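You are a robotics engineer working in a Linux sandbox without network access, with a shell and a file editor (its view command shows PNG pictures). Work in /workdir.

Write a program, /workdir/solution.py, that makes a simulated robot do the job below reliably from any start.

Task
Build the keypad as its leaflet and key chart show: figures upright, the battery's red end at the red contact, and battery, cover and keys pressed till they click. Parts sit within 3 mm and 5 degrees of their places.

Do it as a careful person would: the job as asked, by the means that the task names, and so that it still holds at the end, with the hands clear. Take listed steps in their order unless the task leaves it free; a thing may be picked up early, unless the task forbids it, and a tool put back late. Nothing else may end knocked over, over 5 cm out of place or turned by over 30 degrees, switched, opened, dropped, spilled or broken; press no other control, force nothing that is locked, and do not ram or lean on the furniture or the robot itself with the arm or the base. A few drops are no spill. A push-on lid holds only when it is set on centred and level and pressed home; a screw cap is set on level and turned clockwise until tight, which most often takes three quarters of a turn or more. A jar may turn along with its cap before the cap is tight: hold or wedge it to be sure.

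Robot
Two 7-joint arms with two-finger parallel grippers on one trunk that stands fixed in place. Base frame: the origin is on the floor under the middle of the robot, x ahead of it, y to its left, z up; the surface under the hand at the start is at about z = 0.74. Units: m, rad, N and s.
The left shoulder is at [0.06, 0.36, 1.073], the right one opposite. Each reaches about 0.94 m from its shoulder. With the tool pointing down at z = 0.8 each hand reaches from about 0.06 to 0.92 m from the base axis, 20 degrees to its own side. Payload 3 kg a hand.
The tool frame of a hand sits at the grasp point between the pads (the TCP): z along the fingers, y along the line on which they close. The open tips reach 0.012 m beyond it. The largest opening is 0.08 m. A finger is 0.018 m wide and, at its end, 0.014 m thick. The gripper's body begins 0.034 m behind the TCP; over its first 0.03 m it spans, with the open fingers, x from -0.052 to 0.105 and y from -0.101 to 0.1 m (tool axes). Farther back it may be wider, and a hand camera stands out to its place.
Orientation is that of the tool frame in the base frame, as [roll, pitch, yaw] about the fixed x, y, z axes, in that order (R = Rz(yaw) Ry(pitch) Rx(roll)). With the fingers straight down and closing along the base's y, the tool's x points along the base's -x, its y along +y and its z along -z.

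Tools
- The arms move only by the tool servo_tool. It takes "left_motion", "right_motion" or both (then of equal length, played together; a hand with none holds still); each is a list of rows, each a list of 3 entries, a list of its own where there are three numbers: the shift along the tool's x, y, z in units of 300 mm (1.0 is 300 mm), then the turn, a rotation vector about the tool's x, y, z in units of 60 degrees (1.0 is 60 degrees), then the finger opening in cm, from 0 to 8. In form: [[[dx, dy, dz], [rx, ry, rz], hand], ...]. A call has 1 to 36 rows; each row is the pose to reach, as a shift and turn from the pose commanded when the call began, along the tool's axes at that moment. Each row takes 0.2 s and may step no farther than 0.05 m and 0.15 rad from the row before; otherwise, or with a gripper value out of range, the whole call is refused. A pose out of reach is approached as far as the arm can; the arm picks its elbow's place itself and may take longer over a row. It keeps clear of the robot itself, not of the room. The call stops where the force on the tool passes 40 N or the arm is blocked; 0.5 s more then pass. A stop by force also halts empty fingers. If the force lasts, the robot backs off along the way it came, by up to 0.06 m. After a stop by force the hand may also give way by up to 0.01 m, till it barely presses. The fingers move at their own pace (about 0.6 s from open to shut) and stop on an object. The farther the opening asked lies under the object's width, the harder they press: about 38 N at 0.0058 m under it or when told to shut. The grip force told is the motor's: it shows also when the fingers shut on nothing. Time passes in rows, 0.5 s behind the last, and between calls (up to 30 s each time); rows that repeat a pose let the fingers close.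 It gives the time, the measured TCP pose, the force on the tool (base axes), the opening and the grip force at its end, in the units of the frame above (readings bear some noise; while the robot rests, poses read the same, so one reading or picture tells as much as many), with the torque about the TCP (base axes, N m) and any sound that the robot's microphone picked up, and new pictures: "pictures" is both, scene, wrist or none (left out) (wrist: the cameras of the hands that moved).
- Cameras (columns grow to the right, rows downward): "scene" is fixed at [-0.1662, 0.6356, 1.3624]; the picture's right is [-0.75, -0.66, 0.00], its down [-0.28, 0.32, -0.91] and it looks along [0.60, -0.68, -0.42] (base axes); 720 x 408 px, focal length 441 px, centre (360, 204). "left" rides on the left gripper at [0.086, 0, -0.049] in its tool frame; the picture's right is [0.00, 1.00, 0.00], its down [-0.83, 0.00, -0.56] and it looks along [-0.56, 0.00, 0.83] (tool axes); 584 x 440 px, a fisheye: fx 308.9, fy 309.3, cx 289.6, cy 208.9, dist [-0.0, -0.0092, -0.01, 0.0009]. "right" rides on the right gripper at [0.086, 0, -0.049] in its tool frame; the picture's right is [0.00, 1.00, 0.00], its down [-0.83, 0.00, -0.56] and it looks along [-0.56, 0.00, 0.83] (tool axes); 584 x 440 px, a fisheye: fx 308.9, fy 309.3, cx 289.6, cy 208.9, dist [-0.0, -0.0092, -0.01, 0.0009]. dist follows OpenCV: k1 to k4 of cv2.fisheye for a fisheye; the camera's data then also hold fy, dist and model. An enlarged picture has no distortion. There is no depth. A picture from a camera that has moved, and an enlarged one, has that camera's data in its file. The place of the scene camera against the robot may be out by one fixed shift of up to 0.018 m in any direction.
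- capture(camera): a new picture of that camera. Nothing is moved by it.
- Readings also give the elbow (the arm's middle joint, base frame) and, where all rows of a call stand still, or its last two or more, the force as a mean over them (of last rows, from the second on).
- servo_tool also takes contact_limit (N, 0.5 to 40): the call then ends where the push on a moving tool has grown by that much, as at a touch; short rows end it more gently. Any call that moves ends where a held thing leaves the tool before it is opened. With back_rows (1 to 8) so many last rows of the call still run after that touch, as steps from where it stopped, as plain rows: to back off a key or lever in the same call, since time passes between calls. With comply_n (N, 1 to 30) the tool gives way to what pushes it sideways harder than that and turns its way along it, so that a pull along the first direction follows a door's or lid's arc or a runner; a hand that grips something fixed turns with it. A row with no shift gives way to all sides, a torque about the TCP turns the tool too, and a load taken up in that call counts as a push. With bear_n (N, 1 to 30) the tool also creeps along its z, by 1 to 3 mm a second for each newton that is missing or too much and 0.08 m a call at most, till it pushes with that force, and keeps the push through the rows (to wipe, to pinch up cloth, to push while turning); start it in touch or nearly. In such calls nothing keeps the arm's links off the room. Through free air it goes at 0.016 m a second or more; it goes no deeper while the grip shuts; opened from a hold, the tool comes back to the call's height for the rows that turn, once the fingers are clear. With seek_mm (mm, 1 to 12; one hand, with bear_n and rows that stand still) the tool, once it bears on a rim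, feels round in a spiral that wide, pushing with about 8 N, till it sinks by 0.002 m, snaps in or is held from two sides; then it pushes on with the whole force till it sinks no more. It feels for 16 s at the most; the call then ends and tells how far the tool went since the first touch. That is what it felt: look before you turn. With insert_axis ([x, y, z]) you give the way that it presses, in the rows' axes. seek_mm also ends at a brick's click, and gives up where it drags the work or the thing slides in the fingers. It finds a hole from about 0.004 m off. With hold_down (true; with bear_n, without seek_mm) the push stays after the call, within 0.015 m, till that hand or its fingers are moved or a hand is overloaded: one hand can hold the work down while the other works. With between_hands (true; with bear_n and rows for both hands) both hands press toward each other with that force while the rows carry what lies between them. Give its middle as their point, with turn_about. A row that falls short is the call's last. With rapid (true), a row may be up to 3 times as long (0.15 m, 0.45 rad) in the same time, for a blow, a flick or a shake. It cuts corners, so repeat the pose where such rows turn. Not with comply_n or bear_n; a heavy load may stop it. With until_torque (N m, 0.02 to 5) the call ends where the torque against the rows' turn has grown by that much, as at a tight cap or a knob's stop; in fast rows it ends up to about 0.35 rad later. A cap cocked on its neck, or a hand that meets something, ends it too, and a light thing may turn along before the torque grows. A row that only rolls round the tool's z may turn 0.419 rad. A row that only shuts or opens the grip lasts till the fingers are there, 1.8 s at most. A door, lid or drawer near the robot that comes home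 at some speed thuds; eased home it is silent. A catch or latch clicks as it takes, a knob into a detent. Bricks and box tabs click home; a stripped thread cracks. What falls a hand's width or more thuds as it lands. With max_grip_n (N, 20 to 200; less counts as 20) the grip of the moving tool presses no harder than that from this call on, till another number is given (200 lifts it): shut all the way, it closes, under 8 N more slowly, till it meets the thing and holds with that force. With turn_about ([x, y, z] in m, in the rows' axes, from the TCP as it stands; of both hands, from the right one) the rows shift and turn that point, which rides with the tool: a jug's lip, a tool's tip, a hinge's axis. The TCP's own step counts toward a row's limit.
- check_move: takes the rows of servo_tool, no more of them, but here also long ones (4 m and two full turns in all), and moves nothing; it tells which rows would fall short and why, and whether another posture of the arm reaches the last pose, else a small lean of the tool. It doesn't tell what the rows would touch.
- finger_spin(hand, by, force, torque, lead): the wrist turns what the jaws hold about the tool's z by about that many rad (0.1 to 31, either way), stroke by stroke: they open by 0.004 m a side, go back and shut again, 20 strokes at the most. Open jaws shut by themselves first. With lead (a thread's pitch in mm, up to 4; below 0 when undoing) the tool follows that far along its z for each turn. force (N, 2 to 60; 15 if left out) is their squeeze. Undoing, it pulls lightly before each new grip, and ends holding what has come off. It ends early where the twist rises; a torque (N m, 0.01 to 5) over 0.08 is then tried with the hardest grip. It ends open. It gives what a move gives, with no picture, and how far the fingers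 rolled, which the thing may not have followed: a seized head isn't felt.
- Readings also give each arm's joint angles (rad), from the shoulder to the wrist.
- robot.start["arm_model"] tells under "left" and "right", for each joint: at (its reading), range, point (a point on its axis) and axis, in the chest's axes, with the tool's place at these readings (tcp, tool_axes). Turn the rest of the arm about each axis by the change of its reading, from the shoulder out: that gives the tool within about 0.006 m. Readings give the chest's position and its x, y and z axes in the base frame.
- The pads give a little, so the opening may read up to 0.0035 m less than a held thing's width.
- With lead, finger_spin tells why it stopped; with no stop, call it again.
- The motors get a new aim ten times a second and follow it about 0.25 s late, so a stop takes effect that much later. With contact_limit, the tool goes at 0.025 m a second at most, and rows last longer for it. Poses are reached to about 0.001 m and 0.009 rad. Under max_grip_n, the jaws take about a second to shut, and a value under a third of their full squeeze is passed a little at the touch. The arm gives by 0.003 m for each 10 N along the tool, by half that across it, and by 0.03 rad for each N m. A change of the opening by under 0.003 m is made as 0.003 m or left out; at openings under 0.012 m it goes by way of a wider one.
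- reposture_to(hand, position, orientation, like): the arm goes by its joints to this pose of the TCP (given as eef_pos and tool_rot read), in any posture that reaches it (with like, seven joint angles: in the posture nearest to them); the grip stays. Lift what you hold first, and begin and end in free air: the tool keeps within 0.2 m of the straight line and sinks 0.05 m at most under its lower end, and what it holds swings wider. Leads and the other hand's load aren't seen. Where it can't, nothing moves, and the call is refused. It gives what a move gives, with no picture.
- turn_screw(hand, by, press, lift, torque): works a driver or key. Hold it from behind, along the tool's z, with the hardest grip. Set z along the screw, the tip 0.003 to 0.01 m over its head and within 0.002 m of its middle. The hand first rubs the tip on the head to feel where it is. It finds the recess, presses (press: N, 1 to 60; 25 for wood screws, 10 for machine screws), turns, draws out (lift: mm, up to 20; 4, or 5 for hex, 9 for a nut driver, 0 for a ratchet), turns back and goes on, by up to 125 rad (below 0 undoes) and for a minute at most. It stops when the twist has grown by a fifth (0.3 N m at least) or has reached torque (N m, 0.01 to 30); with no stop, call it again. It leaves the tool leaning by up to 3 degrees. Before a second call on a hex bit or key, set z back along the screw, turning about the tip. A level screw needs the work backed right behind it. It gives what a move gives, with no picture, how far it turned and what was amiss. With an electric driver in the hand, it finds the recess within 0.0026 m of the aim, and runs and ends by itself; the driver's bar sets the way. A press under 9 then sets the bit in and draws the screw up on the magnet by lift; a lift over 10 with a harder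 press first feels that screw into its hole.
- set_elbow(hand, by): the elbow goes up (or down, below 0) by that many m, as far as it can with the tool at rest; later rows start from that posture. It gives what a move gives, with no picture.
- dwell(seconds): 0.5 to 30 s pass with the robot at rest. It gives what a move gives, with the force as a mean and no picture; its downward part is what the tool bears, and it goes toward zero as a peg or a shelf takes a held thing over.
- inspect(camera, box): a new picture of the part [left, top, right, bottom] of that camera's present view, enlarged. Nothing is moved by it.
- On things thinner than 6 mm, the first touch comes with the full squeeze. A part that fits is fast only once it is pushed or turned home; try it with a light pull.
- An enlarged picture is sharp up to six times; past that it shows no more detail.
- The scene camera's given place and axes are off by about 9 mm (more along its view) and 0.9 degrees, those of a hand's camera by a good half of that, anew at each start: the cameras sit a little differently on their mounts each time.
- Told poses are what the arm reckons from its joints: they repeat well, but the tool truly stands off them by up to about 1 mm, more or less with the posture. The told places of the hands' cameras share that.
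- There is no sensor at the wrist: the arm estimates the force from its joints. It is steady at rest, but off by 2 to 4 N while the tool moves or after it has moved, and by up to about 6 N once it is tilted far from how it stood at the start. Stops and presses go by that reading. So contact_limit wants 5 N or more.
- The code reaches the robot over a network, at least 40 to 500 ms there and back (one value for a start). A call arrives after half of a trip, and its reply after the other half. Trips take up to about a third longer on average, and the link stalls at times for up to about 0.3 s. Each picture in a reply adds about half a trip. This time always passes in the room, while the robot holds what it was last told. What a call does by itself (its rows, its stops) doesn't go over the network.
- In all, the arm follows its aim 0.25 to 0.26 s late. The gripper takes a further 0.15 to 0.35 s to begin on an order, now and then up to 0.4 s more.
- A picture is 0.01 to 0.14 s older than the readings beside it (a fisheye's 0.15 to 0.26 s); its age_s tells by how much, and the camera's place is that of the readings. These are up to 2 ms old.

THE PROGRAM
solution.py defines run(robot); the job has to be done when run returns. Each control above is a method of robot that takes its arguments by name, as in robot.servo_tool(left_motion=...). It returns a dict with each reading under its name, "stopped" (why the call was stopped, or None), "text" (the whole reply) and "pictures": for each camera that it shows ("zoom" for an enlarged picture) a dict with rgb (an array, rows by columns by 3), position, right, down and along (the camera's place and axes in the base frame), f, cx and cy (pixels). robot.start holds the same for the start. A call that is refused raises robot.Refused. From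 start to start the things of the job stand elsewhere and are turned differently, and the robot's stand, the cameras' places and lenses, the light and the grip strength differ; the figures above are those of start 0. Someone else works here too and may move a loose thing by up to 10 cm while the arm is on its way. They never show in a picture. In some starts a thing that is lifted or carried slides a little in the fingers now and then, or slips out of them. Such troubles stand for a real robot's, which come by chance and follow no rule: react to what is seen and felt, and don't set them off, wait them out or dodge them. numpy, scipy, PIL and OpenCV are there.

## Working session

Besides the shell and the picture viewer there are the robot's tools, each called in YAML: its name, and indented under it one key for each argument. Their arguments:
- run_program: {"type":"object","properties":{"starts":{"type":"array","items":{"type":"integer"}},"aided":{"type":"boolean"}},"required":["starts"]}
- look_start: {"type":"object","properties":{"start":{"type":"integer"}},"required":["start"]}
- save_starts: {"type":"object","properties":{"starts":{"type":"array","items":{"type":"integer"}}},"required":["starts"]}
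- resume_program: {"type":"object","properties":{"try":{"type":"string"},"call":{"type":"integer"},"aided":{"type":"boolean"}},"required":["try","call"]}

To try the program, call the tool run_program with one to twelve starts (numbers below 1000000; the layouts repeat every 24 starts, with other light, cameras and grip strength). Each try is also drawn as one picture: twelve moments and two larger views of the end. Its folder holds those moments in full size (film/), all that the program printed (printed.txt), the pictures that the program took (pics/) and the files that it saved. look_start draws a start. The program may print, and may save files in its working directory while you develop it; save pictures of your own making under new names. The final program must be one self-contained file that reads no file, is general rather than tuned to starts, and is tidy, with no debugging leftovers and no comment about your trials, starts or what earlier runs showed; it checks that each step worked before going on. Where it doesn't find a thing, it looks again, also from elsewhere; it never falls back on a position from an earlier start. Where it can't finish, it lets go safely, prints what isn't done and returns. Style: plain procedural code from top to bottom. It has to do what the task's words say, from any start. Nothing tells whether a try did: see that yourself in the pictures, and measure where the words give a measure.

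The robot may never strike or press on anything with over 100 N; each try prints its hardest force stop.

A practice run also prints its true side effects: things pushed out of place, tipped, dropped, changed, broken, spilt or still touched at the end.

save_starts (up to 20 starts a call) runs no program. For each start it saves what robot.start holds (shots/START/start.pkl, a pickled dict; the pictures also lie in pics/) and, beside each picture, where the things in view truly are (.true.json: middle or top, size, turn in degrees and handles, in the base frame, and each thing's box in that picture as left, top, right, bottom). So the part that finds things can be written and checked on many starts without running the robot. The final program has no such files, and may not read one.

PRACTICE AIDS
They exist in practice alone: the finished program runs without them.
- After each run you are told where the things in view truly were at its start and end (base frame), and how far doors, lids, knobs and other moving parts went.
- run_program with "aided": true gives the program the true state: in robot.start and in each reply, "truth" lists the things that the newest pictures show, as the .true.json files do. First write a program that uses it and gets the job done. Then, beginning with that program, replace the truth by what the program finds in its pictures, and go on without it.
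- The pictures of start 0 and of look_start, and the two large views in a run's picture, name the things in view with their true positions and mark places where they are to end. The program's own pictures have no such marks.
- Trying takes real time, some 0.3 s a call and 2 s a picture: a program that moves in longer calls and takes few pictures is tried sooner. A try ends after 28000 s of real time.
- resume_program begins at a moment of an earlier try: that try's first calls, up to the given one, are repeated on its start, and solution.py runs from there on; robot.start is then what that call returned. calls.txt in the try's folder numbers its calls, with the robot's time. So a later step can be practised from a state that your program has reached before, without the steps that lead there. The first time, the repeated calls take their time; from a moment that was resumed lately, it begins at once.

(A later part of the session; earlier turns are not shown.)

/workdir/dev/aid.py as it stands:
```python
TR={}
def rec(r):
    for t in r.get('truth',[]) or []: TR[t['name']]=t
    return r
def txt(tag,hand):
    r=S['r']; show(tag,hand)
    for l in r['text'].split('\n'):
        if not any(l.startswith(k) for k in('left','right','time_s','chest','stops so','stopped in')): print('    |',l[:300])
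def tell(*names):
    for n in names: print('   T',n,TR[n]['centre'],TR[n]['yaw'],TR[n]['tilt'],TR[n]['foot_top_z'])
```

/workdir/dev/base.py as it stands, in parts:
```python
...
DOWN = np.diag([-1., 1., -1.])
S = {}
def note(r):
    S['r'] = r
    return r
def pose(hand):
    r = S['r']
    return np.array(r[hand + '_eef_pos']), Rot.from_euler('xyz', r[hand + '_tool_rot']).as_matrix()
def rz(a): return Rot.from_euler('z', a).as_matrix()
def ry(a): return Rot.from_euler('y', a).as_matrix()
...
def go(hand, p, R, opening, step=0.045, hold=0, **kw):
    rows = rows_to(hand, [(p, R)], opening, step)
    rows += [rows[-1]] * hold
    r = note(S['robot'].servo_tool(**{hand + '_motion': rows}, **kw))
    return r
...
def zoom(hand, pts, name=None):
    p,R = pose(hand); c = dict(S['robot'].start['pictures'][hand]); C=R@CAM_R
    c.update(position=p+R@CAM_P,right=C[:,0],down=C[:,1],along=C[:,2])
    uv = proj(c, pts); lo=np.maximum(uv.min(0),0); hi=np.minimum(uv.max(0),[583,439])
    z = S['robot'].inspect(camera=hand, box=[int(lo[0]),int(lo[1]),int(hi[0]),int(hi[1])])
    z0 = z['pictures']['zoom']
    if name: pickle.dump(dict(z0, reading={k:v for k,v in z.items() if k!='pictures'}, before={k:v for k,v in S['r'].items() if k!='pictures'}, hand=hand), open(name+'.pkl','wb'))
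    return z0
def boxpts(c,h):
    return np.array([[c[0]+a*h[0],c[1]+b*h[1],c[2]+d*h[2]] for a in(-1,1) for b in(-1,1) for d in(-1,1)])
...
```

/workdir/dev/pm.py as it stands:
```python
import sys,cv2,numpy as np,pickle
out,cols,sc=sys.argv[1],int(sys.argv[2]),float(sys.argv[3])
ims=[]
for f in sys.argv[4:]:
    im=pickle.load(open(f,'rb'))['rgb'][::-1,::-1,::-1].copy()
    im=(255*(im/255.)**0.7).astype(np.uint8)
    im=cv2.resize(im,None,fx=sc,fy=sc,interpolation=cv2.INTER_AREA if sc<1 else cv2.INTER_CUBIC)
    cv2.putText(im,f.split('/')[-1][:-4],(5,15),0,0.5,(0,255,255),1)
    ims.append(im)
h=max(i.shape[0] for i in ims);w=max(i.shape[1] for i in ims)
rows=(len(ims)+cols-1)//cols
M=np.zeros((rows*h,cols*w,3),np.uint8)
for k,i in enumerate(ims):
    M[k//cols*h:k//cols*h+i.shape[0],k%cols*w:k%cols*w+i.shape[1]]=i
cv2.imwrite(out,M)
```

View /workdir/dev/m.png

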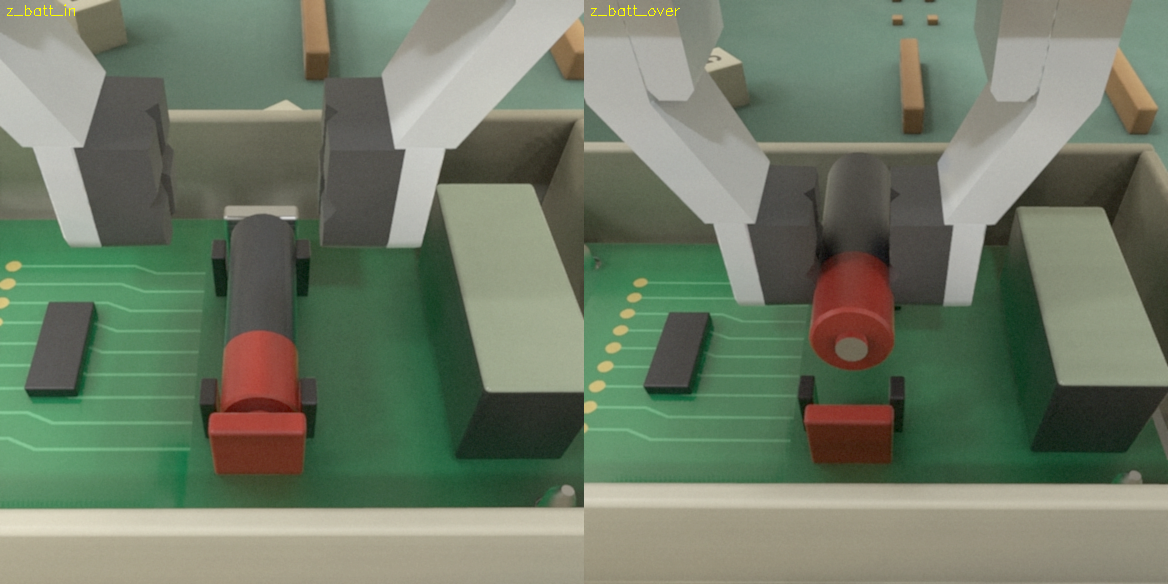

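```bash
cd /workdir; cat > dev/e8.py <<'EOF'
def run(robot):
    S['robot']=robot; note(robot.start); rec(robot.start)
    h='left'
    p,R=pose(h); go(h,p+[0,0,0.1],R,0.03); go(h,[0.5,0.36,1.0],DOWN,0.03)
    h='right'; R=ry(-0.35)@DOWN
    p=np.array([0.815+0.058,-0.115,0.775])
    go(h,p+[-0.02,0,0.06],R,0.07); go(h,p+[0,0,0.03],R,0.07,hold=1); go(h,p,R,0.07,step=0.015,hold=2); txt('at',h)
    go(h,p,R,0.0,hold=3); txt('shut',h)
    rec(go(h,p+[-0.01,0,0.06],R,0.0,step=0.02,hold=2,pictures='wrist')); txt('lift',h); tell('keypad cover')
    q=p+[-0.075,0.17,0.0297]
    go(h,q+[0,0,0.03],R,0.0,step=0.03,hold=2)
    rec(go(h,q+[0,0,0.012],R,0.0,step=0.02,hold=3,pictures='wrist')); txt('over',h); tell('keypad cover','keypad case')
    zoom(h,boxpts([0.74,0.055,0.79],[0.09,0.055,0.02]),'z_cover_over')
    rec(go(h,q+[0,0,-0.006],R,0.0,step=0.002,contact_limit=5,pictures='wrist')); txt('down',h); tell('keypad cover')
    p1,R1=pose(h)
    go(h,p1,R1,0.066,hold=3); txt('open',h)
    rec(go(h,p1+[-0.1,0,0.06],R1,0.066,hold=3,pictures='wrist')); txt('up',h); tell('keypad cover','keypad case')
    zoom(h,boxpts([0.74,0.055,0.78],[0.09,0.055,0.02]),'z_cover_on')
    # press with shut fingers on the middle stem
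    c=np.array([0.74-0.007,0.055,0.7787+0.0201+0.012])
    go(h,c+[0,0,0.03],DOWN,0.0,hold=3)
    rec(go(h,c+[0,0,-0.003],DOWN,0.0,step=0.002,contact_limit=5,pictures='wrist')); txt('touch',h); tell('keypad cover')
    for i in range(14):
        p1,_=pose(h)
        rec(go(h,p1+[0,0,-0.0015],DOWN,0.0,hold=2,pictures='wrist')); txt('press %d'%i,h); tell('keypad cover')
        if S['r'][h+'_wrist_force'][2]>28: break
    rec(go(h,c+[-0.05,0,0.08],DOWN,0.03,hold=3,pictures='wrist')); txt('up',h); tell('keypad cover','keypad case')
    zoom(h,boxpts([0.74,0.055,0.78],[0.09,0.055,0.02]),'z_cover_in')
EOF
cat dev/base.py dev/aid.py dev/e8.py > solution.py; tail -3 runs/010_start0/calls.txt
```

```text
29 49.5 s servo_tool
30 51.2 s servo_tool
31 51.4 s inspect
```

resume_program:
  try: "010_start0"
  call: 30
  aided: true

```text
start 0: the program crashed; ended at 68 s after 9 calls; force stops 0; side effects: np cover is still touched; picture: runs/011_start0/film.png
truly, at the start (base frame, m): circuit board middle [0.816, 0.225, 0.77], turned -90.0 degrees; battery cell middle [0.665, 0.139, 0.756], turned 154.0 degrees; keypad cover middle [0.815, -0.115, 0.76], turned -90.0 degrees; seven key cap middle [0.849, 0.35, 0.756], turned 116.0 degrees; eight key cap middle [0.62, -0.178, 0.756], turned 171.0 degrees; nine key cap middle [0.6, -0.06, 0.756], turned 82.0 degrees; four key cap middle [0.597, 0.061, 0.756], turned 129.0 degrees; five key cap middle [0.688, 0.22, 0.756], turned 128.0 degrees; six key cap middle [0.743, -0.193, 0.756], turned 86.0 degrees; one key cap middle [0.861, 0.062, 0.756], turned -58.0 degrees; two key cap middle [0.757, 0.137, 0.756], turned -140.0 degrees; three key cap middle [0.699, -0.079, 0.756], turned 115.0 degrees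; zero key cap middle [0.588, -0.231, 0.756], turned 11.0 degrees; clear key cap middle [0.837, 0.31, 0.756], turned 145.0 degrees; total key cap middle [0.596, 0.205, 0.756], turned -62.0 degrees; peg middle [0.62, -0.32, 0.746], turned 5.0 degrees
truly, at the end (base frame, m): circuit board middle [0.742, 0.055, 0.771], turned -90.0 degrees; battery cell middle [0.753, 0.055, 0.77], turned -90.0 degrees; keypad cover middle [0.74, 0.055, 0.802], turned -90.0 degrees; seven key cap middle [0.849, 0.35, 0.756], turned 116.0 degrees; nine key cap middle [0.6, -0.06, 0.756], turned 82.0 degrees; four key cap middle [0.597, 0.061, 0.756], turned 129.0 degrees; five key cap middle [0.688, 0.22, 0.756], turned 128.0 degrees; six key cap middle [0.743, -0.193, 0.756], turned 86.0 degrees; one key cap middle [0.861, 0.062, 0.756], turned -58.0 degrees; two key cap middle [0.757, 0.137, 0.756], turned -140.0 degrees; three key cap middle [0.699, -0.079, 0.756], turned 115.0 degrees; clear key cap middle [0.837, 0.31, 0.756], turned 145.0 degrees; total key cap middle [0.596, 0.205, 0.756], turned -62.0 degrees; keypad case middle [0.74, 0.055, 0.767], turned -90.0 degrees; green kit board middle [0.84, 0.055, 0.828], turned -90.0 degrees; keypad leaflet middle [1.041, 0.105, 0.882], turned -90.0 degrees
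at t 60.4 [0.873, -0.1146, 0.7754] [3.14, 0.354, 3.138] F [1.0, -1.8, 0.5] T [0.33, -0.02, 0.09] open 0.07 0.1 stop None
shut t 62.4 [0.8731, -0.1147, 0.7748] [-3.141, 0.342, 3.138] F [0.6, -3.2, -0.5] T [0.33, 0.0, 0.15] open 0.0571 38.4 stop None
lift t 64.2 [0.8634, -0.1154, 0.8352] [3.136, 0.356, -3.138] F [1.0, -1.5, -1.0] T [0.2, -0.08, -0.02] open 0.0571 37.8 stop None
   T keypad cover [0.805, -0.116, 0.82] -89.0 1 [0.808, 0.832]
over t 68.3 [0.7981, 0.0552, 0.8165] [3.141, 0.352, 3.14] F [0.8, -2.8, -1.0] T [0.45, -0.03, 0.07] open 0.0571 38.1 stop None
   T keypad cover [0.74, 0.055, 0.801] -90.0 1 [0.789, 0.813]
   T keypad case [0.74, 0.055, 0.767] -90.0 0 [0.749, 0.785]
Traceback (most recent call last):
  File "solution.py", line 84, in run
    zoom(h,boxpts([0.74,0.055,0.79],[0.09,0.055,0.02]),'z_cover_over')
    ~~~~^^^^^^^^^^^^^^^^^^^^^^^^^^^^^^^^^^^^^^^^^^^^^^^^^^^^^^^^^^^^^^
  File "solution.py", line 48, in zoom
    p,R = pose(hand); c = dict(S['robot'].start['pictures'][hand]); C=R@CAM_R
                               ~~~~~~~~~~~~~~~~~~~~~~~~~~~~^^^^^^
KeyError: 'right'
```

```bash
cd /workdir; cat runs/011_start0/printed.txt | cut -c1-170; cd dev;  python3 pm.py m.png 3 0.9 ../runs/011_start0/z_*.pkl
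```

```text
at t 60.4 [0.873, -0.1146, 0.7754] [3.14, 0.354, 3.138] F [1.0, -1.8, 0.5] T [0.33, -0.02, 0.09] open 0.07 0.1 stop None
shut t 62.4 [0.8731, -0.1147, 0.7748] [-3.141, 0.342, 3.138] F [0.6, -3.2, -0.5] T [0.33, 0.0, 0.15] open 0.0571 38.4 stop None
lift t 64.2 [0.8634, -0.1154, 0.8352] [3.136, 0.356, -3.138] F [1.0, -1.5, -1.0] T [0.2, -0.08, -0.02] open 0.0571 37.8 stop None
   T keypad cover [0.805, -0.116, 0.82] -89.0 1 [0.808, 0.832]
over t 68.3 [0.7981, 0.0552, 0.8165] [3.141, 0.352, 3.14] F [0.8, -2.8, -1.0] T [0.45, -0.03, 0.07] open 0.0571 38.1 stop None
   T keypad cover [0.74, 0.055, 0.801] -90.0 1 [0.789, 0.813]
   T keypad case [0.74, 0.055, 0.767] -90.0 0 [0.749, 0.785]
Traceback (most recent call last):
  File "solution.py", line 84, in run
    zoom(h,boxpts([0.74,0.055,0.79],[0.09,0.055,0.02]),'z_cover_over')
    ~~~~^^^^^^^^^^^^^^^^^^^^^^^^^^^^^^^^^^^^^^^^^^^^^^^^^^^^^^^^^^^^^^
  File "solution.py", line 48, in zoom
    p,R = pose(hand); c = dict(S['robot'].start['pictures'][hand]); C=R@CAM_R
                               ~~~~~~~~~~~~~~~~~~~~~~~~~~~~^^^^^^
KeyError: 'right'Traceback (most recent call last):
  File "/workdir/dev/pm.py", line 5, in <module>
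    im=pickle.load(open(f,'rb'))['rgb'][::-1,::-1,::-1].copy()
                   ~~~~^^^^^^^^
FileNotFoundError: [Errno 2] No such file or directory: '../runs/011_start0/z_*.pkl'
```

View /workdir/dev/m.png

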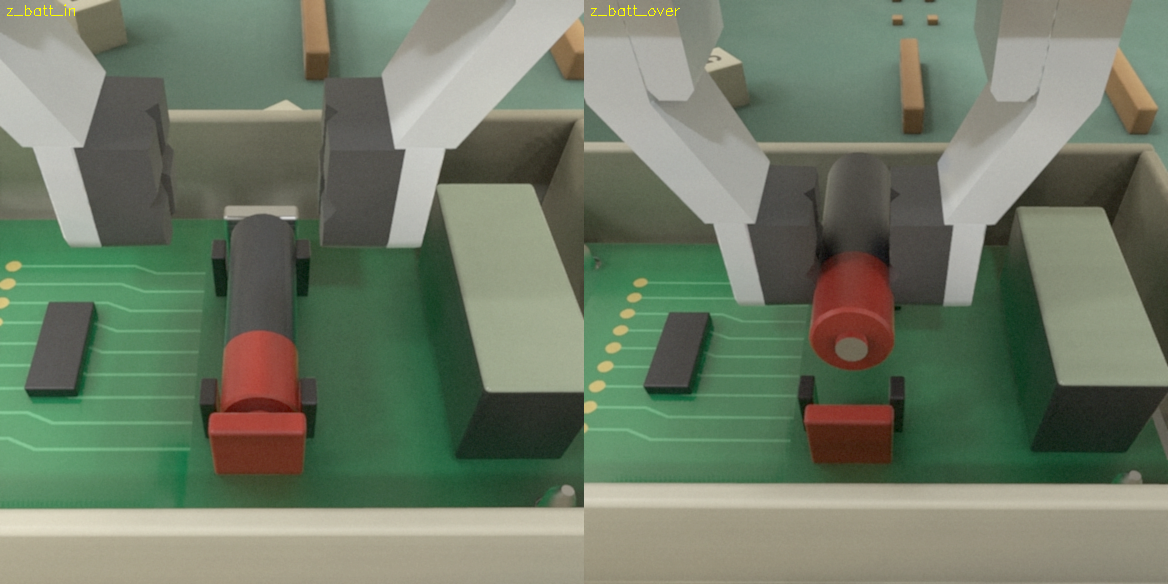

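```bash
cd /workdir; cat start0/pics/000_left.json; sed -i "s/c = dict(S\['robot'\].start\['pictures'\]\[hand\])/c = dict(f=308.9,fy=309.3,cx=289.6,cy=208.9,dist=[0,-0.0092,-0.01,0.0009])/" dev/base.py; cat dev/base.py dev/aid.py dev/e8.py > solution.py
```

```text
{"position": [0.5371, 0.2876, 1.0973], "right": [-0.0014, 1.0, -0.0014], "down": [0.8263, 0.002, 0.5632], "along": [0.5632, -0.0004, -0.8263], "f": 308.9, "cx": 289.6, "cy": 208.9, "fy": 309.3, "dist": [-0.0, -0.0092, -0.01, 0.0009], "model": "fisheye", "age_s": 0.205}
```

resume_program:
  try: "010_start0"
  call: 30
  aided: true

```text
start 0: the program ran to its end; ended at 100 s after 32 calls; force stops 0; side effects: none; picture: runs/012_start0/film.png
truly, at the start (base frame, m): circuit board middle [0.816, 0.225, 0.77], turned -90.0 degrees; battery cell middle [0.665, 0.139, 0.756], turned 154.0 degrees; keypad cover middle [0.815, -0.115, 0.76], turned -90.0 degrees; seven key cap middle [0.849, 0.35, 0.756], turned 116.0 degrees; eight key cap middle [0.62, -0.178, 0.756], turned 171.0 degrees; nine key cap middle [0.6, -0.06, 0.756], turned 82.0 degrees; four key cap middle [0.597, 0.061, 0.756], turned 129.0 degrees; five key cap middle [0.688, 0.22, 0.756], turned 128.0 degrees; six key cap middle [0.743, -0.193, 0.756], turned 86.0 degrees; one key cap middle [0.861, 0.062, 0.756], turned -58.0 degrees; two key cap middle [0.757, 0.137, 0.756], turned -140.0 degrees; three key cap middle [0.699, -0.079, 0.756], turned 115.0 degrees; zero key cap middle [0.588, -0.231, 0.756], turned 11.0 degrees; clear key cap middle [0.837, 0.31, 0.756], turned 145.0 degrees; total key cap middle [0.596, 0.205, 0.756], turned -62.0 degrees; peg middle [0.62, -0.32, 0.746], turned 5.0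 degrees
truly, at the end (base frame, m): circuit board middle [0.742, 0.055, 0.771], turned -90.0 degrees; battery cell middle [0.753, 0.055, 0.77], turned -90.0 degrees; keypad cover middle [0.74, 0.055, 0.791], turned -90.0 degrees; seven key cap middle [0.849, 0.35, 0.756], turned 116.0 degrees; eight key cap middle [0.62, -0.178, 0.756], turned 171.0 degrees; nine key cap middle [0.6, -0.06, 0.756], turned 82.0 degrees; four key cap middle [0.597, 0.061, 0.756], turned 129.0 degrees; five key cap middle [0.688, 0.22, 0.756], turned 128.0 degrees; six key cap middle [0.743, -0.193, 0.756], turned 86.0 degrees; one key cap middle [0.861, 0.062, 0.756], turned -58.0 degrees; two key cap middle [0.757, 0.137, 0.756], turned -140.0 degrees; three key cap middle [0.699, -0.079, 0.756], turned 115.0 degrees; zero key cap middle [0.588, -0.231, 0.756], turned 11.0 degrees; clear key cap middle [0.837, 0.31, 0.756], turned 145.0 degrees; total key cap middle [0.596, 0.205, 0.756], turned -62.0 degrees; keypad case middle [0.74, 0.055, 0.767], turned -90.0 degrees
7329, 0.0551, 0.8214] [3.138, -0.004, -3.14] F [-0.8, -1.1, -1.6] T [0.13, -0.17, -0.15] open 0.0 29.7 stop None
   T keypad cover [0.74, 0.055, 0.791] -90.0 0 [0.78, 0.802]
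press 3 t 84.4 [0.7331, 0.0551, 0.8194] [-3.138, 0.002, 3.135] F [0.8, -1.2, -0.5] T [0.15, -0.06, -0.1] open 0.0 29.9 stop None
   T keypad cover [0.74, 0.055, 0.791] -90.0 0 [0.78, 0.802]
press 4 t 85.7 [0.7332, 0.0552, 0.8187] [-3.138, 0.002, -3.14] F [1.2, -1.1, 1.4] T [0.14, 0.06, -0.13] open 0.0 29.8 stop None
   T keypad cover [0.74, 0.055, 0.791] -90.0 0 [0.78, 0.802]
press 5 t 87.0 [0.7331, 0.0552, 0.8169] [3.133, 0.004, -3.14] F [1.3, 0.5, 2.0] T [0.1, 0.09, 0.11] open 0.0 28.7 stop None
   T keypad cover [0.74, 0.055, 0.791] -90.0 0 [0.78, 0.802]
press 6 t 88.4 [0.7333, 0.0555, 0.8161] [3.138, -0.004, -3.14] F [-0.6, -1.7, -2.7] T [0.23, -0.02, 0.16] open 0.0 29.3 stop None
   T keypad cover [0.74, 0.055, 0.791] -90.0 0 [0.78, 0.802]
press 7 t 89.7 [0.733, 0.0554, 0.8139] [-3.138, 0.002, -3.14] F [2.1, -1.8, 0.9] T [0.19, 0.26, 0.1] open 0.0 29.2 stop None
   T keypad cover [0.74, 0.055, 0.791] -90.0 0 [0.78, 0.802]
press 8 t 91.0 [0.7332, 0.0554, 0.8127] [-3.138, 0.002, -3.14] F [1.8, -1.6, 1.1] T [0.23, 0.26, -0.03] open 0.0 30.0 stop None
   T keypad cover [0.74, 0.055, 0.791] -90.0 0 [0.78, 0.802]
press 9 t 92.3 [0.7335, 0.0556, 0.8127] [3.136, -0.002, 3.135] F [0.8, -1.7, 4.8] T [0.09, 0.22, -0.01] open 0.0 29.6 stop None
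   T keypad cover [0.74, 0.055, 0.791] -90.0 0 [0.78, 0.802]
press 10 t 93.6 [0.7336, 0.0557, 0.8127] [-3.136, 0.0, 3.141] F [1.5, -1.9, 6.2] T [0.09, 0.11, -0.05] open 0.0 29.6 stop None
   T keypad cover [0.74, 0.055, 0.791] -90.0 0 [0.78, 0.802]
press 11 t 95.0 [0.7337, 0.0557, 0.8126] [3.136, 0.002, 3.14] F [2.2, -3.3, 8.8] T [0.13, 0.22, 0.01] open 0.0 29.7 stop None
   T keypad cover [0.74, 0.055, 0.791] -90.0 0 [0.78, 0.802]
press 12 t 96.3 [0.7337, 0.0557, 0.8126] [3.141, -0.002, -3.136] F [-1.1, -2.7, 10.4] T [0.04, -0.03, 0.08] open 0.0 29.6 stop None
   T keypad cover [0.741, 0.055, 0.791] -90.0 0 [0.78, 0.802]
press 13 t 97.6 [0.7337, 0.0558, 0.8125] [3.138, 0.002, 3.138] F [-2.9, -4.2, 13.0] T [0.16, 0.03, 0.05] open 0.0 29.9 stop None
   T keypad cover [0.741, 0.055, 0.791] -90.0 0 [0.78, 0.802]
up t 99.5 [0.6823, 0.0552, 0.8834] [-3.138, -0.005, 3.138] F [1.0, -2.5, -0.2] T [0.31, 0.11, -0.14] open 0.03 0.0 stop None
   T keypad cover [0.74, 0.055, 0.791] -90.0 0 [0.78, 0.802]
   T keypad case [0.74, 0.055, 0.767] -90.0 0 [0.749, 0.785]
```

```bash
cd /workdir; cat runs/012_start0/printed.txt | cut -c1-150 | sed -n 8,22p; cd dev;  python3 pm.py m.png 3 0.9 ../runs/012_start0/z_*.pkl
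```

```text
down t 70.6 [0.7978, 0.0549, 0.8067] [3.14, 0.349, 3.138] F [2.3, -0.8, 2.0] T [0.19, 0.33, -0.09] open 0.0571 37.8 stop stopped in row 7 (right hand)
   T keypad cover [0.74, 0.055, 0.792] -90.0 0 [0.78, 0.803]
open t 72.6 [0.7978, 0.0549, 0.8068] [3.14, 0.349, 3.138] F [1.7, -1.0, 1.6] T [0.18, 0.28, -0.03] open 0.0661 0.0 stop None
up t 74.5 [0.6977, 0.0548, 0.8666] [3.14, 0.349, 3.138] F [2.2, -1.0, -1.9] T [0.07, 0.12, -0.07] open 0.0661 0.1 stop None
   T keypad cover [0.74, 0.055, 0.791] -90.0 0 [0.78, 0.802]
   T keypad case [0.74, 0.055, 0.767] -90.0 0 [0.749, 0.785]
touch t 79.1 [0.7331, 0.0552, 0.826] [-3.138, 0.002, -3.14] F [2.2, -2.1, 0.3] T [0.3, 0.14, -0.06] open 0.0 29.8 stop stopped in row 10 (right hand):
   T keypad cover [0.74, 0.055, 0.791] -90.0 0 [0.78, 0.802]
press 0 t 80.5 [0.7332, 0.0551, 0.8249] [3.138, -0.004, -3.14] F [1.5, -0.6, 1.9] T [0.12, 0.15, 0.0] open 0.0 29.4 stop None
   T keypad cover [0.74, 0.055, 0.791] -90.0 0 [0.78, 0.802]
press 1 t 81.8 [0.7334, 0.0551, 0.8228] [-3.138, 0.002, -3.14] F [0.1, -2.3, -1.0] T [0.34, -0.1, -0.02] open 0.0 29.7 stop None
   T keypad cover [0.74, 0.055, 0.791] -90.0 0 [0.78, 0.802]
press 2 t 83.1 [0.7329, 0.0551, 0.8214] [3.138, -0.004, -3.14] F [-0.8, -1.1, -1.6] T [0.13, -0.17, -0.15] open 0.0 29.7 stop None
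   T keypad cover [0.74, 0.055, 0.791] -90.0 0 [0.78, 0.802]
press 3 t 84.4 [0.7331, 0.0551, 0.8194] [-3.138, 0.002, 3.135] F [0.8, -1.2, -0.5] T [0.15, -0.06, -0.1] open 0.0 29.9 stop None
```

View /workdir/dev/m.png

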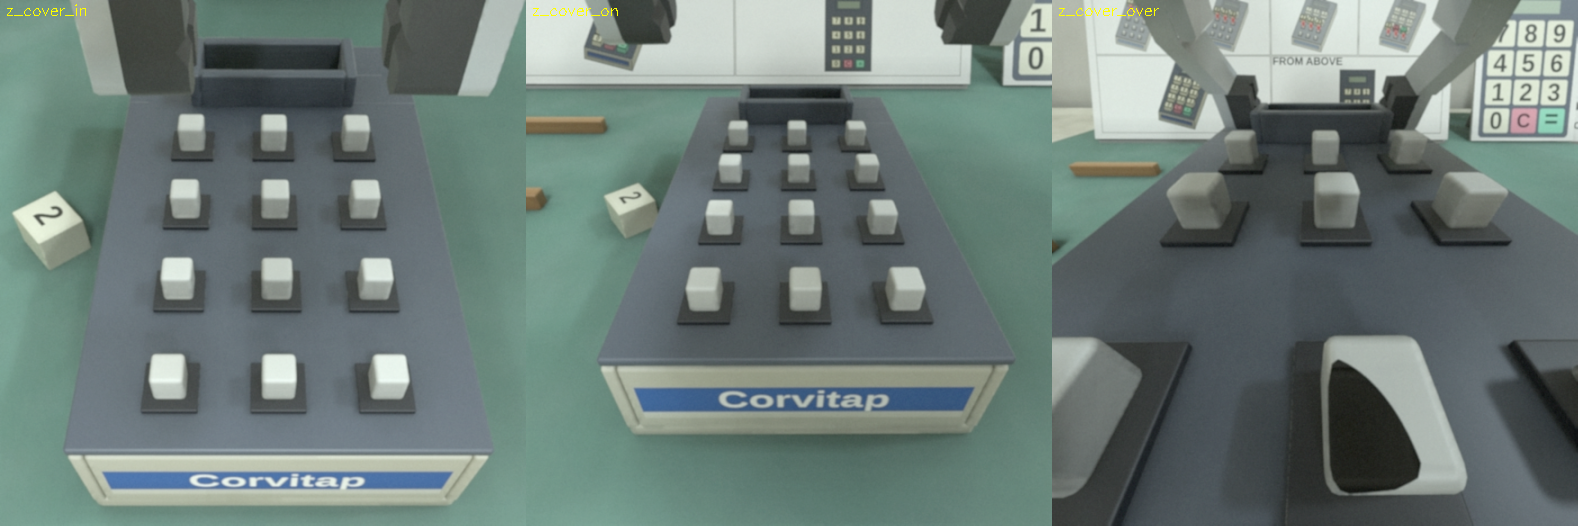

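```bash
cd /workdir; grep -n "heard" runs/012_start0/printed.txt; tail -4 runs/012_start0/calls.txt; cat > dev/e9.py <<'EOF'
def run(robot):
    S['robot']=robot; note(robot.start); rec(robot.start)
    h='right'
    for i in range(10):
        p1,_=pose(h)
        rec(go(h,p1+[0,0,-0.0015],DOWN,0.0,hold=2,pictures='wrist')); txt('press %d'%i,h); tell('keypad cover')
        if S['r'][h+'_wrist_force'][2]>32: break
    c=np.array([0.74-0.007,0.055,0.7787+0.0201+0.012])
    rec(go(h,c+[-0.05,0,0.1],DOWN,0.03,hold=3,pictures='wrist')); txt('up',h); tell('keypad cover','keypad case')
    zoom(h,boxpts([0.74,0.055,0.78],[0.09,0.055,0.02]),'z_cover_in')
EOF
cat dev/base.py dev/aid.py dev/e9.py > solution.py
```

```text
59 96.3 s servo_tool
60 97.6 s servo_tool
61 99.5 s servo_tool
62 99.7 s inspect
```

resume_program:
  try: "012_start0"
  call: 60
  aided: true

```text
start 0: the program ran to its end; ended at 111 s after 10 calls; force stops 0; side effects: none; picture: runs/013_start0/film.png
truly, at the start (base frame, m): circuit board middle [0.816, 0.225, 0.77], turned -90.0 degrees; battery cell middle [0.665, 0.139, 0.756], turned 154.0 degrees; keypad cover middle [0.815, -0.115, 0.76], turned -90.0 degrees; seven key cap middle [0.849, 0.35, 0.756], turned 116.0 degrees; eight key cap middle [0.62, -0.178, 0.756], turned 171.0 degrees; nine key cap middle [0.6, -0.06, 0.756], turned 82.0 degrees; four key cap middle [0.597, 0.061, 0.756], turned 129.0 degrees; five key cap middle [0.688, 0.22, 0.756], turned 128.0 degrees; six key cap middle [0.743, -0.193, 0.756], turned 86.0 degrees; one key cap middle [0.861, 0.062, 0.756], turned -58.0 degrees; two key cap middle [0.757, 0.137, 0.756], turned -140.0 degrees; three key cap middle [0.699, -0.079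, 0.756], turned 115.0 degrees; zero key cap middle [0.588, -0.231, 0.756], turned 11.0 degrees; clear key cap middle [0.837, 0.31, 0.756], turned 145.0 degrees; total key cap middle [0.596, 0.205, 0.756], turned -62.0 degrees; peg middle [0.62, -0.32, 0.746], turned 5.0 degrees
truly, at the end (base frame, m): circuit board middle [0.742, 0.055, 0.771], turned -90.0 degrees; battery cell middle [0.753, 0.055, 0.77], turned -90.0 degrees; keypad cover middle [0.741, 0.055, 0.79], turned -90.0 degrees; seven key cap middle [0.849, 0.35, 0.756], turned 116.0 degrees; eight key cap middle [0.62, -0.178, 0.756], turned 171.0 degrees; nine key cap middle [0.6, -0.06, 0.756], turned 82.0 degrees; four key cap middle [0.597, 0.061, 0.756], turned 128.0 degrees; five key cap middle [0.688, 0.22, 0.756], turned 128.0 degrees; six key cap middle [0.743, -0.193, 0.756], turned 86.0 degrees; one key cap middle [0.861, 0.062, 0.756], turned -58.0 degrees; two key cap middle [0.757, 0.137, 0.756], turned -140.0 degrees; three key cap middle [0.699, -0.079, 0.756], turned 115.0 degrees; zero key cap middle [0.588, -0.231, 0.756], turned 11.0 degrees; clear key cap middle [0.837, 0.31, 0.756], turned 145.0 degrees; total key cap middle [0.596, 0.205, 0.756], turned -63.0 degrees; keypad case middle [0.741, 0.055, 0.767], turned -90.0 degrees
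press 0 t 98.9 [0.7338, 0.056, 0.8127] [-3.14, 0.0, 3.138] F [-4.6, -4.4, 15.0] T [0.18, -0.09, 0.08] open 0.0 29.2 stop None
   T keypad cover [0.741, 0.055, 0.791] -90.0 0 [0.78, 0.802]
press 1 t 100.4 [0.7339, 0.0561, 0.8127] [-3.136, -0.002, -3.138] F [-4.9, -4.7, 15.8] T [0.2, 0.0, 0.06] open 0.0 29.4 stop None
   T keypad cover [0.741, 0.055, 0.791] -90.0 0 [0.78, 0.802]
press 2 t 101.7 [0.7339, 0.0561, 0.8126] [-3.138, 0.002, -3.138] F [-6.9, -6.9, 19.3] T [0.17, -0.04, 0.13] open 0.0 30.1 stop None
   T keypad cover [0.741, 0.055, 0.791] -90.0 0 [0.78, 0.802]
press 3 t 103.1 [0.734, 0.0561, 0.8126] [3.137, 0.002, -3.14] F [-7.8, -6.5, 20.2] T [-0.13, 0.03, 0.19] open 0.0 29.3 stop None
   T keypad cover [0.741, 0.055, 0.791] -90.0 0 [0.78, 0.802]
press 4 t 104.4 [0.734, 0.0562, 0.8117] [-3.142, 0.0, 3.134] F [-10.3, -7.6, 24.7] T [-0.03, -0.01, 0.14] open 0.0 29.2 stop None
    | heard: snap
   T keypad cover [0.741, 0.055, 0.79] -90.0 0 [0.779, 0.801]
press 5 t 105.7 [0.7341, 0.0563, 0.8116] [-3.138, -0.002, -3.141] F [-10.6, -8.9, 26.4] T [0.11, 0.02, 0.11] open 0.0 29.2 stop None
   T keypad cover [0.741, 0.055, 0.79] -90.0 0 [0.779, 0.801]
press 6 t 107.0 [0.7342, 0.0563, 0.8117] [3.136, -0.002, 3.14] F [-10.1, -10.3, 29.8] T [0.1, 0.18, 0.04] open 0.0 30.0 stop None
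   T keypad cover [0.741, 0.055, 0.79] -90.0 0 [0.779, 0.801]
press 7 t 108.3 [0.7343, 0.0565, 0.8116] [-3.14, 0.004, -3.14] F [-13.8, -8.9, 32.1] T [-0.02, -0.08, -0.06] open 0.0 29.4 stop None
   T keypad cover [0.741, 0.055, 0.79] -90.0 0 [0.779, 0.801]
up t 110.2 [0.682, 0.054, 0.8923] [3.142, -0.003, -3.14] F [0.7, -1.0, -1.8] T [0.28, 0.1, -0.13] open 0.03 0.0 stop None
   T keypad cover [0.741, 0.055, 0.79] -90.0 0 [0.779, 0.801]
   T keypad case [0.741, 0.055, 0.767] -90.0 0 [0.749, 0.785]
```

```bash
cd /workdir; tail -3 runs/013_start0/calls.txt; cat > dev/e10.py <<'EOF'
def key(h,name,xy,yaw,slot,across,err,mode):
    n=name+' key cap'
    psi=np.radians(yaw+90+across); psi=(psi+np.pi/2+0.3)%(2*np.pi)-np.pi/2-0.3
    R=rz(psi)@DOWN; p=np.array([xy[0],xy[1],0.771])
    go(h,p+[0,0,0.08],R,0.028); go(h,p+[0,0,0.02],R,0.028,hold=1); go(h,p,R,0.028,step=0.015,hold=2)
    go(h,p,R,0.0,hold=3,max_grip_n=25); txt('shut',h)
    rec(go(h,p+[0,0,0.09],R,0.0,step=0.03,hold=2,pictures='wrist')); txt('lift',h); tell(n)
    R=rz(np.radians(across))@DOWN; q=np.array([0.7408+slot[0]+err[0],0.0553+slot[1]+err[1],0.7991+0.022])
    go(h,q+[0,0,0.03],R,0.0,hold=1)
    rec(go(h,q+[0,0,0.003],R,0.0,step=0.02,hold=3,pictures='wrist')); txt('over',h); tell(n)
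    zoom(h,boxpts(q-[0,0,0.02],[0.025,0.025,0.015]),'z_%s_over'%name)
    if mode==0:
        for i in range(14):
            p1,_=pose(h)
            rec(go(h,p1+[0,0,-0.0015],R,0.0,hold=2,pictures='wrist')); txt('press %d'%i,h); tell(n)
            if S['r'][h+'_wrist_force'][2]>20: break
    else:
        rec(go(h,q+[0,0,-0.007],R,0.0,step=0.002,contact_limit=7,pictures='wrist')); txt('down',h); tell(n)
    p1,R1=pose(h)
    go(h,p1,R1,0.026,hold=3); txt('open',h)
    rec(go(h,p1+[0,0,0.04],R1,0.026,hold=3,pictures='wrist')); txt('up',h); tell(n)
    zoom(h,boxpts(q-[0,0,0.02],[0.025,0.025,0.015]),'z_%s_set'%name)
    if mode:
        go(h,q+[0,0,0.012],R1,0.0,hold=3)
        rec(go(h,q+[0,0,-0.025],R1,0.0,step=0.002,contact_limit=20,pictures='wrist')); txt('press',h); tell(n)
        rec(go(h,q+[0,0,0.04],R1,0.026,hold=3,pictures='wrist')); txt('up',h); tell(n,'keypad case')
        zoom(h,boxpts(q-[0,0,0.02],[0.025,0.025,0.015]),'z_%s_in'%name)
def run(robot):
    S['robot']=robot; note(robot.start); rec(robot.start)
    key('right','three',(0.699,-0.079),115,(-0.038,-0.027),0,(0,0),0)
    key('right','six',(0.743,-0.193),86,(-0.007,-0.027),0,(0,0),1)
EOF
cat dev/base.py dev/aid.py dev/e10.py > solution.py
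```

```text
68 108.3 s servo_tool
69 110.2 s servo_tool
70 110.5 s inspect
```

resume_program:
  try: "013_start0"
  call: 69
  aided: true

```text
start 0: the program ran to its end; ended at 179 s after 41 calls; force stops 0; side effects: none; picture: runs/014_start0/film.png
truly, at the start (base frame, m): circuit board middle [0.816, 0.225, 0.77], turned -90.0 degrees; battery cell middle [0.665, 0.139, 0.756], turned 154.0 degrees; keypad cover middle [0.815, -0.115, 0.76], turned -90.0 degrees; seven key cap middle [0.849, 0.35, 0.756], turned 116.0 degrees; eight key cap middle [0.62, -0.178, 0.756], turned 171.0 degrees; nine key cap middle [0.6, -0.06, 0.756], turned 82.0 degrees; four key cap middle [0.597, 0.061, 0.756], turned 129.0 degrees; five key cap middle [0.688, 0.22, 0.756], turned 128.0 degrees; six key cap middle [0.743, -0.193, 0.756], turned 86.0 degrees; one key cap middle [0.861, 0.062, 0.756], turned -58.0 degrees; two key cap middle [0.757, 0.137, 0.756], turned -140.0 degrees; three key cap middle [0.699, -0.079, 0.756], turned 115.0 degrees; zero key cap middle [0.588, -0.231, 0.756], turned 11.0 degrees; clear key cap middle [0.837, 0.31, 0.756], turned 145.0 degrees; total key cap middle [0.596, 0.205, 0.756], turned -62.0 degrees; peg middle [0.62, -0.32, 0.746], turned 5.0 degrees
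truly, at the end (base frame, m): keypad cover middle [0.741, 0.055, 0.79], turned -90.0 degrees; seven key cap middle [0.849, 0.35, 0.756], turned 116.0 degrees; eight key cap middle [0.62, -0.178, 0.756], turned 171.0 degrees; nine key cap middle [0.6, -0.06, 0.756], turned 82.0 degrees; four key cap middle [0.597, 0.061, 0.756], turned 128.0 degrees; five key cap middle [0.688, 0.22, 0.756], turned 128.0 degrees; six key cap middle [0.734, 0.028, 0.798], turned -90.0 degrees; two key cap middle [0.757, 0.137, 0.756], turned -140.0 degrees; three key cap middle [0.699, -0.079, 0.756], turned 115.0 degrees; zero key cap middle [0.588, -0.231, 0.756], turned 11.0 degrees; clear key cap middle [0.837, 0.31, 0.756], turned 145.0 degrees; total key cap middle [0.596, 0.205, 0.756], turned -63.0 degrees; keypad case middle [0.741, 0.055, 0.767], turned -90.0 degrees; green kit board middle [0.84, 0.055, 0.828], turned -90.0 degrees; peg middle [0.62, 0.42, 0.746], turned -6.0 degrees; peg middle [0.62, 0.485, 0.746], turned 8.0 degrees
-0.079, 0.756] 115.0 0 [0.749, 0.764]
press 12 t 143.1 [0.7034, 0.028, 0.8114] [3.141, 0.0, 3.142] F [1.4, -1.9, 11.5] T [0.19, 0.15, -0.05] open 0.0 21.8 stop None
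   T three key cap [0.699, -0.079, 0.756] 115.0 0 [0.749, 0.764]
press 13 t 144.4 [0.7034, 0.028, 0.8113] [3.14, 0.0, 3.142] F [0.0, -2.6, 15.0] T [0.18, 0.17, -0.06] open 0.0 21.7 stop None
   T three key cap [0.699, -0.079, 0.756] 115.0 0 [0.749, 0.764]
open t 146.9 [0.7034, 0.0276, 0.8115] [3.141, 0.0, 3.142] F [2.1, -2.4, -0.8] T [0.15, 0.11, -0.15] open 0.026 0.0 stop None
up t 148.3 [0.7029, 0.028, 0.8432] [3.141, 0.0, 3.142] F [0.4, -0.9, -1.2] T [0.05, 0.03, 0.01] open 0.026 0.1 stop None
   T three key cap [0.699, -0.079, 0.756] 115.0 0 [0.749, 0.764]
shut t 157.8 [0.7429, -0.1937, 0.7711] [-3.135, -0.002, -0.072] F [1.7, 1.4, -1.3] T [-0.17, 0.11, -0.01] open 0.0193 23.1 stop None
lift t 159.4 [0.7436, -0.1926, 0.8605] [-3.14, 0.004, -0.072] F [1.3, -1.4, -0.4] T [0.08, 0.12, -0.04] open 0.0193 23.3 stop None
   T six key cap [0.743, -0.193, 0.847] 86.0 1 [0.839, 0.854]
over t 166.4 [0.7335, 0.0278, 0.8247] [3.141, 0.0, 3.14] F [2.1, -1.7, 1.2] T [0.31, 0.1, -0.02] open 0.0193 23.4 stop None
   T six key cap [0.734, 0.028, 0.811] -90.0 1 [0.803, 0.819]
down t 168.7 [0.7339, 0.0287, 0.8184] [3.141, 0.0, 3.14] F [-0.7, -0.9, 1.7] T [0.07, 0.01, -0.01] open 0.0193 23.5 stop stopped in row 6 (right hand): the force on the tool changed by as much as was asked; the commanded pose now lies on the row's line, as far along as the tool got
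   T six key cap [0.735, 0.029, 0.804] -90.0 0 [0.797, 0.812]
open t 170.4 [0.7339, 0.0287, 0.8183] [3.141, 0.0, 3.14] F [0.1, -0.9, 1.0] T [0.07, 0.0, -0.01] open 0.0263 0.1 stop None
up t 171.9 [0.7337, 0.028, 0.8577] [3.141, 0.0, 3.14] F [1.3, -2.1, 0.6] T [0.24, 0.02, -0.03] open 0.0263 0.1 stop None
   T six key cap [0.734, 0.028, 0.799] -90.0 0 [0.791, 0.806]
press t 177.1 [0.7343, 0.0288, 0.8174] [-3.14, 0.0, 3.138] F [1.4, -1.5, 1.0] T [0.09, 0.16, 0.02] open 0.0 29.5 stop stopped in row 14 (right hand): the force on the tool changed by as much as was asked; the commanded pose now lies on the row's line, as far along as the tool got
    | heard: snap
   T six key cap [0.734, 0.028, 0.798] -90.0 0 [0.79, 0.805]
up t 178.7 [0.7338, 0.0278, 0.8606] [3.138, 0.003, 3.14] F [0.6, -2.4, 2.1] T [0.32, 0.19, 0.08] open 0.026 0.1 stop None
   T six key cap [0.734, 0.028, 0.798] -90.0 0 [0.79, 0.805]
   T keypad case [0.741, 0.055, 0.767] -90.0 0 [0.749, 0.785]
```

```bash
cd /workdir; cat runs/014_start0/printed.txt | cut -c1-130 | head -32; cd dev;  python3 pm.py m.png 3 0.9 ../runs/014_start0/z_*.pkl
```

```text
shut t 119.0 [0.696, -0.0552, 0.8569] [3.14, 0.003, 0.937] F [1.8, -2.9, 0.8] T [0.31, 0.1, -0.04] open 0.0 21.6 stop None
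lift t 119.9 [0.696, -0.0552, 0.8569] [3.14, 0.003, 0.937] F [1.9, -2.9, 0.8] T [0.32, 0.1, -0.04] open 0.0 21.6 stop None
   T three key cap [0.699, -0.079, 0.756] 115.0 0 [0.749, 0.764]
over t 125.7 [0.7033, 0.028, 0.8242] [3.14, 0.0, -3.142] F [0.0, -2.9, 1.4] T [0.24, -0.15, 0.1] open 0.0 22.1 stop None
   T three key cap [0.699, -0.079, 0.756] 115.0 0 [0.749, 0.764]
press 0 t 127.2 [0.7035, 0.0278, 0.8234] [3.14, 0.0, -3.142] F [1.0, -1.5, 0.8] T [0.11, 0.08, 0.11] open 0.0 22.4 stop None
   T three key cap [0.699, -0.079, 0.756] 115.0 0 [0.749, 0.764]
press 1 t 128.6 [0.7033, 0.028, 0.8212] [3.14, 0.0, -3.142] F [1.6, -2.0, 1.2] T [0.21, 0.14, 0.2] open 0.0 22.4 stop None
   T three key cap [0.699, -0.079, 0.756] 115.0 0 [0.749, 0.764]
press 2 t 129.9 [0.7031, 0.028, 0.8203] [3.14, 0.0, -3.142] F [1.5, -1.6, 1.7] T [0.2, 0.09, 0.1] open 0.0 21.6 stop None
   T three key cap [0.699, -0.079, 0.756] 115.0 0 [0.749, 0.764]
press 3 t 131.2 [0.7033, 0.0282, 0.8182] [3.14, 0.0, -3.142] F [0.3, -4.3, 0.6] T [0.38, 0.02, 0.14] open 0.0 21.9 stop None
   T three key cap [0.699, -0.079, 0.756] 115.0 0 [0.749, 0.764]
press 4 t 132.6 [0.7032, 0.0281, 0.8171] [-3.137, 0.0, 3.141] F [0.5, -2.1, -0.1] T [0.28, 0.08, 0.08] open 0.0 22.0 stop None
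   T three key cap [0.699, -0.079, 0.756] 115.0 0 [0.749, 0.764]
press 5 t 133.9 [0.7031, 0.0281, 0.8159] [-3.137, 0.0, 3.141] F [-0.4, -2.3, 0.8] T [0.38, -0.08, 0.08] open 0.0 22.0 stop None
   T three key cap [0.699, -0.079, 0.756] 115.0 0 [0.749, 0.764]
press 6 t 135.2 [0.7031, 0.0278, 0.814] [3.135, 0.0, -3.142] F [1.4, -0.4, 0.9] T [0.14, 0.25, 0.09] open 0.0 21.9 stop None
   T three key cap [0.699, -0.079, 0.756] 115.0 0 [0.749, 0.764]
press 7 t 136.5 [0.7031, 0.0279, 0.8128] [-3.136, 0.0, -3.142] F [0.8, -1.6, 0.9] T [0.15, 0.16, 0.03] open 0.0 22.1 stop None
   T three key cap [0.699, -0.079, 0.756] 115.0 0 [0.749, 0.764]
press 8 t 137.8 [0.7032, 0.0279, 0.8115] [3.139, 0.0, -3.141] F [2.6, -2.1, 1.1] T [0.26, 0.22, 0.0] open 0.0 22.1 stop None
   T three key cap [0.699, -0.079, 0.756] 115.0 0 [0.749, 0.764]
press 9 t 139.2 [0.7033, 0.0279, 0.8115] [3.139, 0.002, -3.141] F [1.5, -2.9, 4.6] T [0.25, 0.23, 0.01] open 0.0 22.0 stop None
   T three key cap [0.699, -0.079, 0.756] 115.0 0 [0.749, 0.764]
press 10 t 140.5 [0.7034, 0.028, 0.8114] [-3.14, -0.005, 3.142] F [-0.1, -2.5, 7.5] T [0.28, 0.16, -0.08] open 0.0 22.3 stop None
   T three key cap [0.699, -0.079, 0.756] 115.0 0 [0.749, 0.764]
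press 11 t 141.8 [0.7034, 0.0279, 0.8114] [3.138, 0.004, 3.142] F [-1.5, -2.2, 11.6] T [-0.02, 0.2, 0.02] open 0.0 21.7 stop None
   T three key cap [0.699, -0.079, 0.756] 115.0 0 [0.749, 0.764]
press 12 t 143.1 [0.7034, 0.028, 0.8114] [3.141, 0.0, 3.142] F [1.4, -1.9, 11.5] T [0.19, 0.15, -0.05] open 0.0 21.8 stop None
   T three key cap [0.699, -0.079, 0.756] 115.0 0 [0.749, 0.764]
press 13 t 144.4 [0.7034, 0.028, 0.8113] [3.14, 0.0, 3.142] F [0.0, -2.6, 15.0] T [0.18, 0.17, -0.06] open 0.0 21.7 stop None
```

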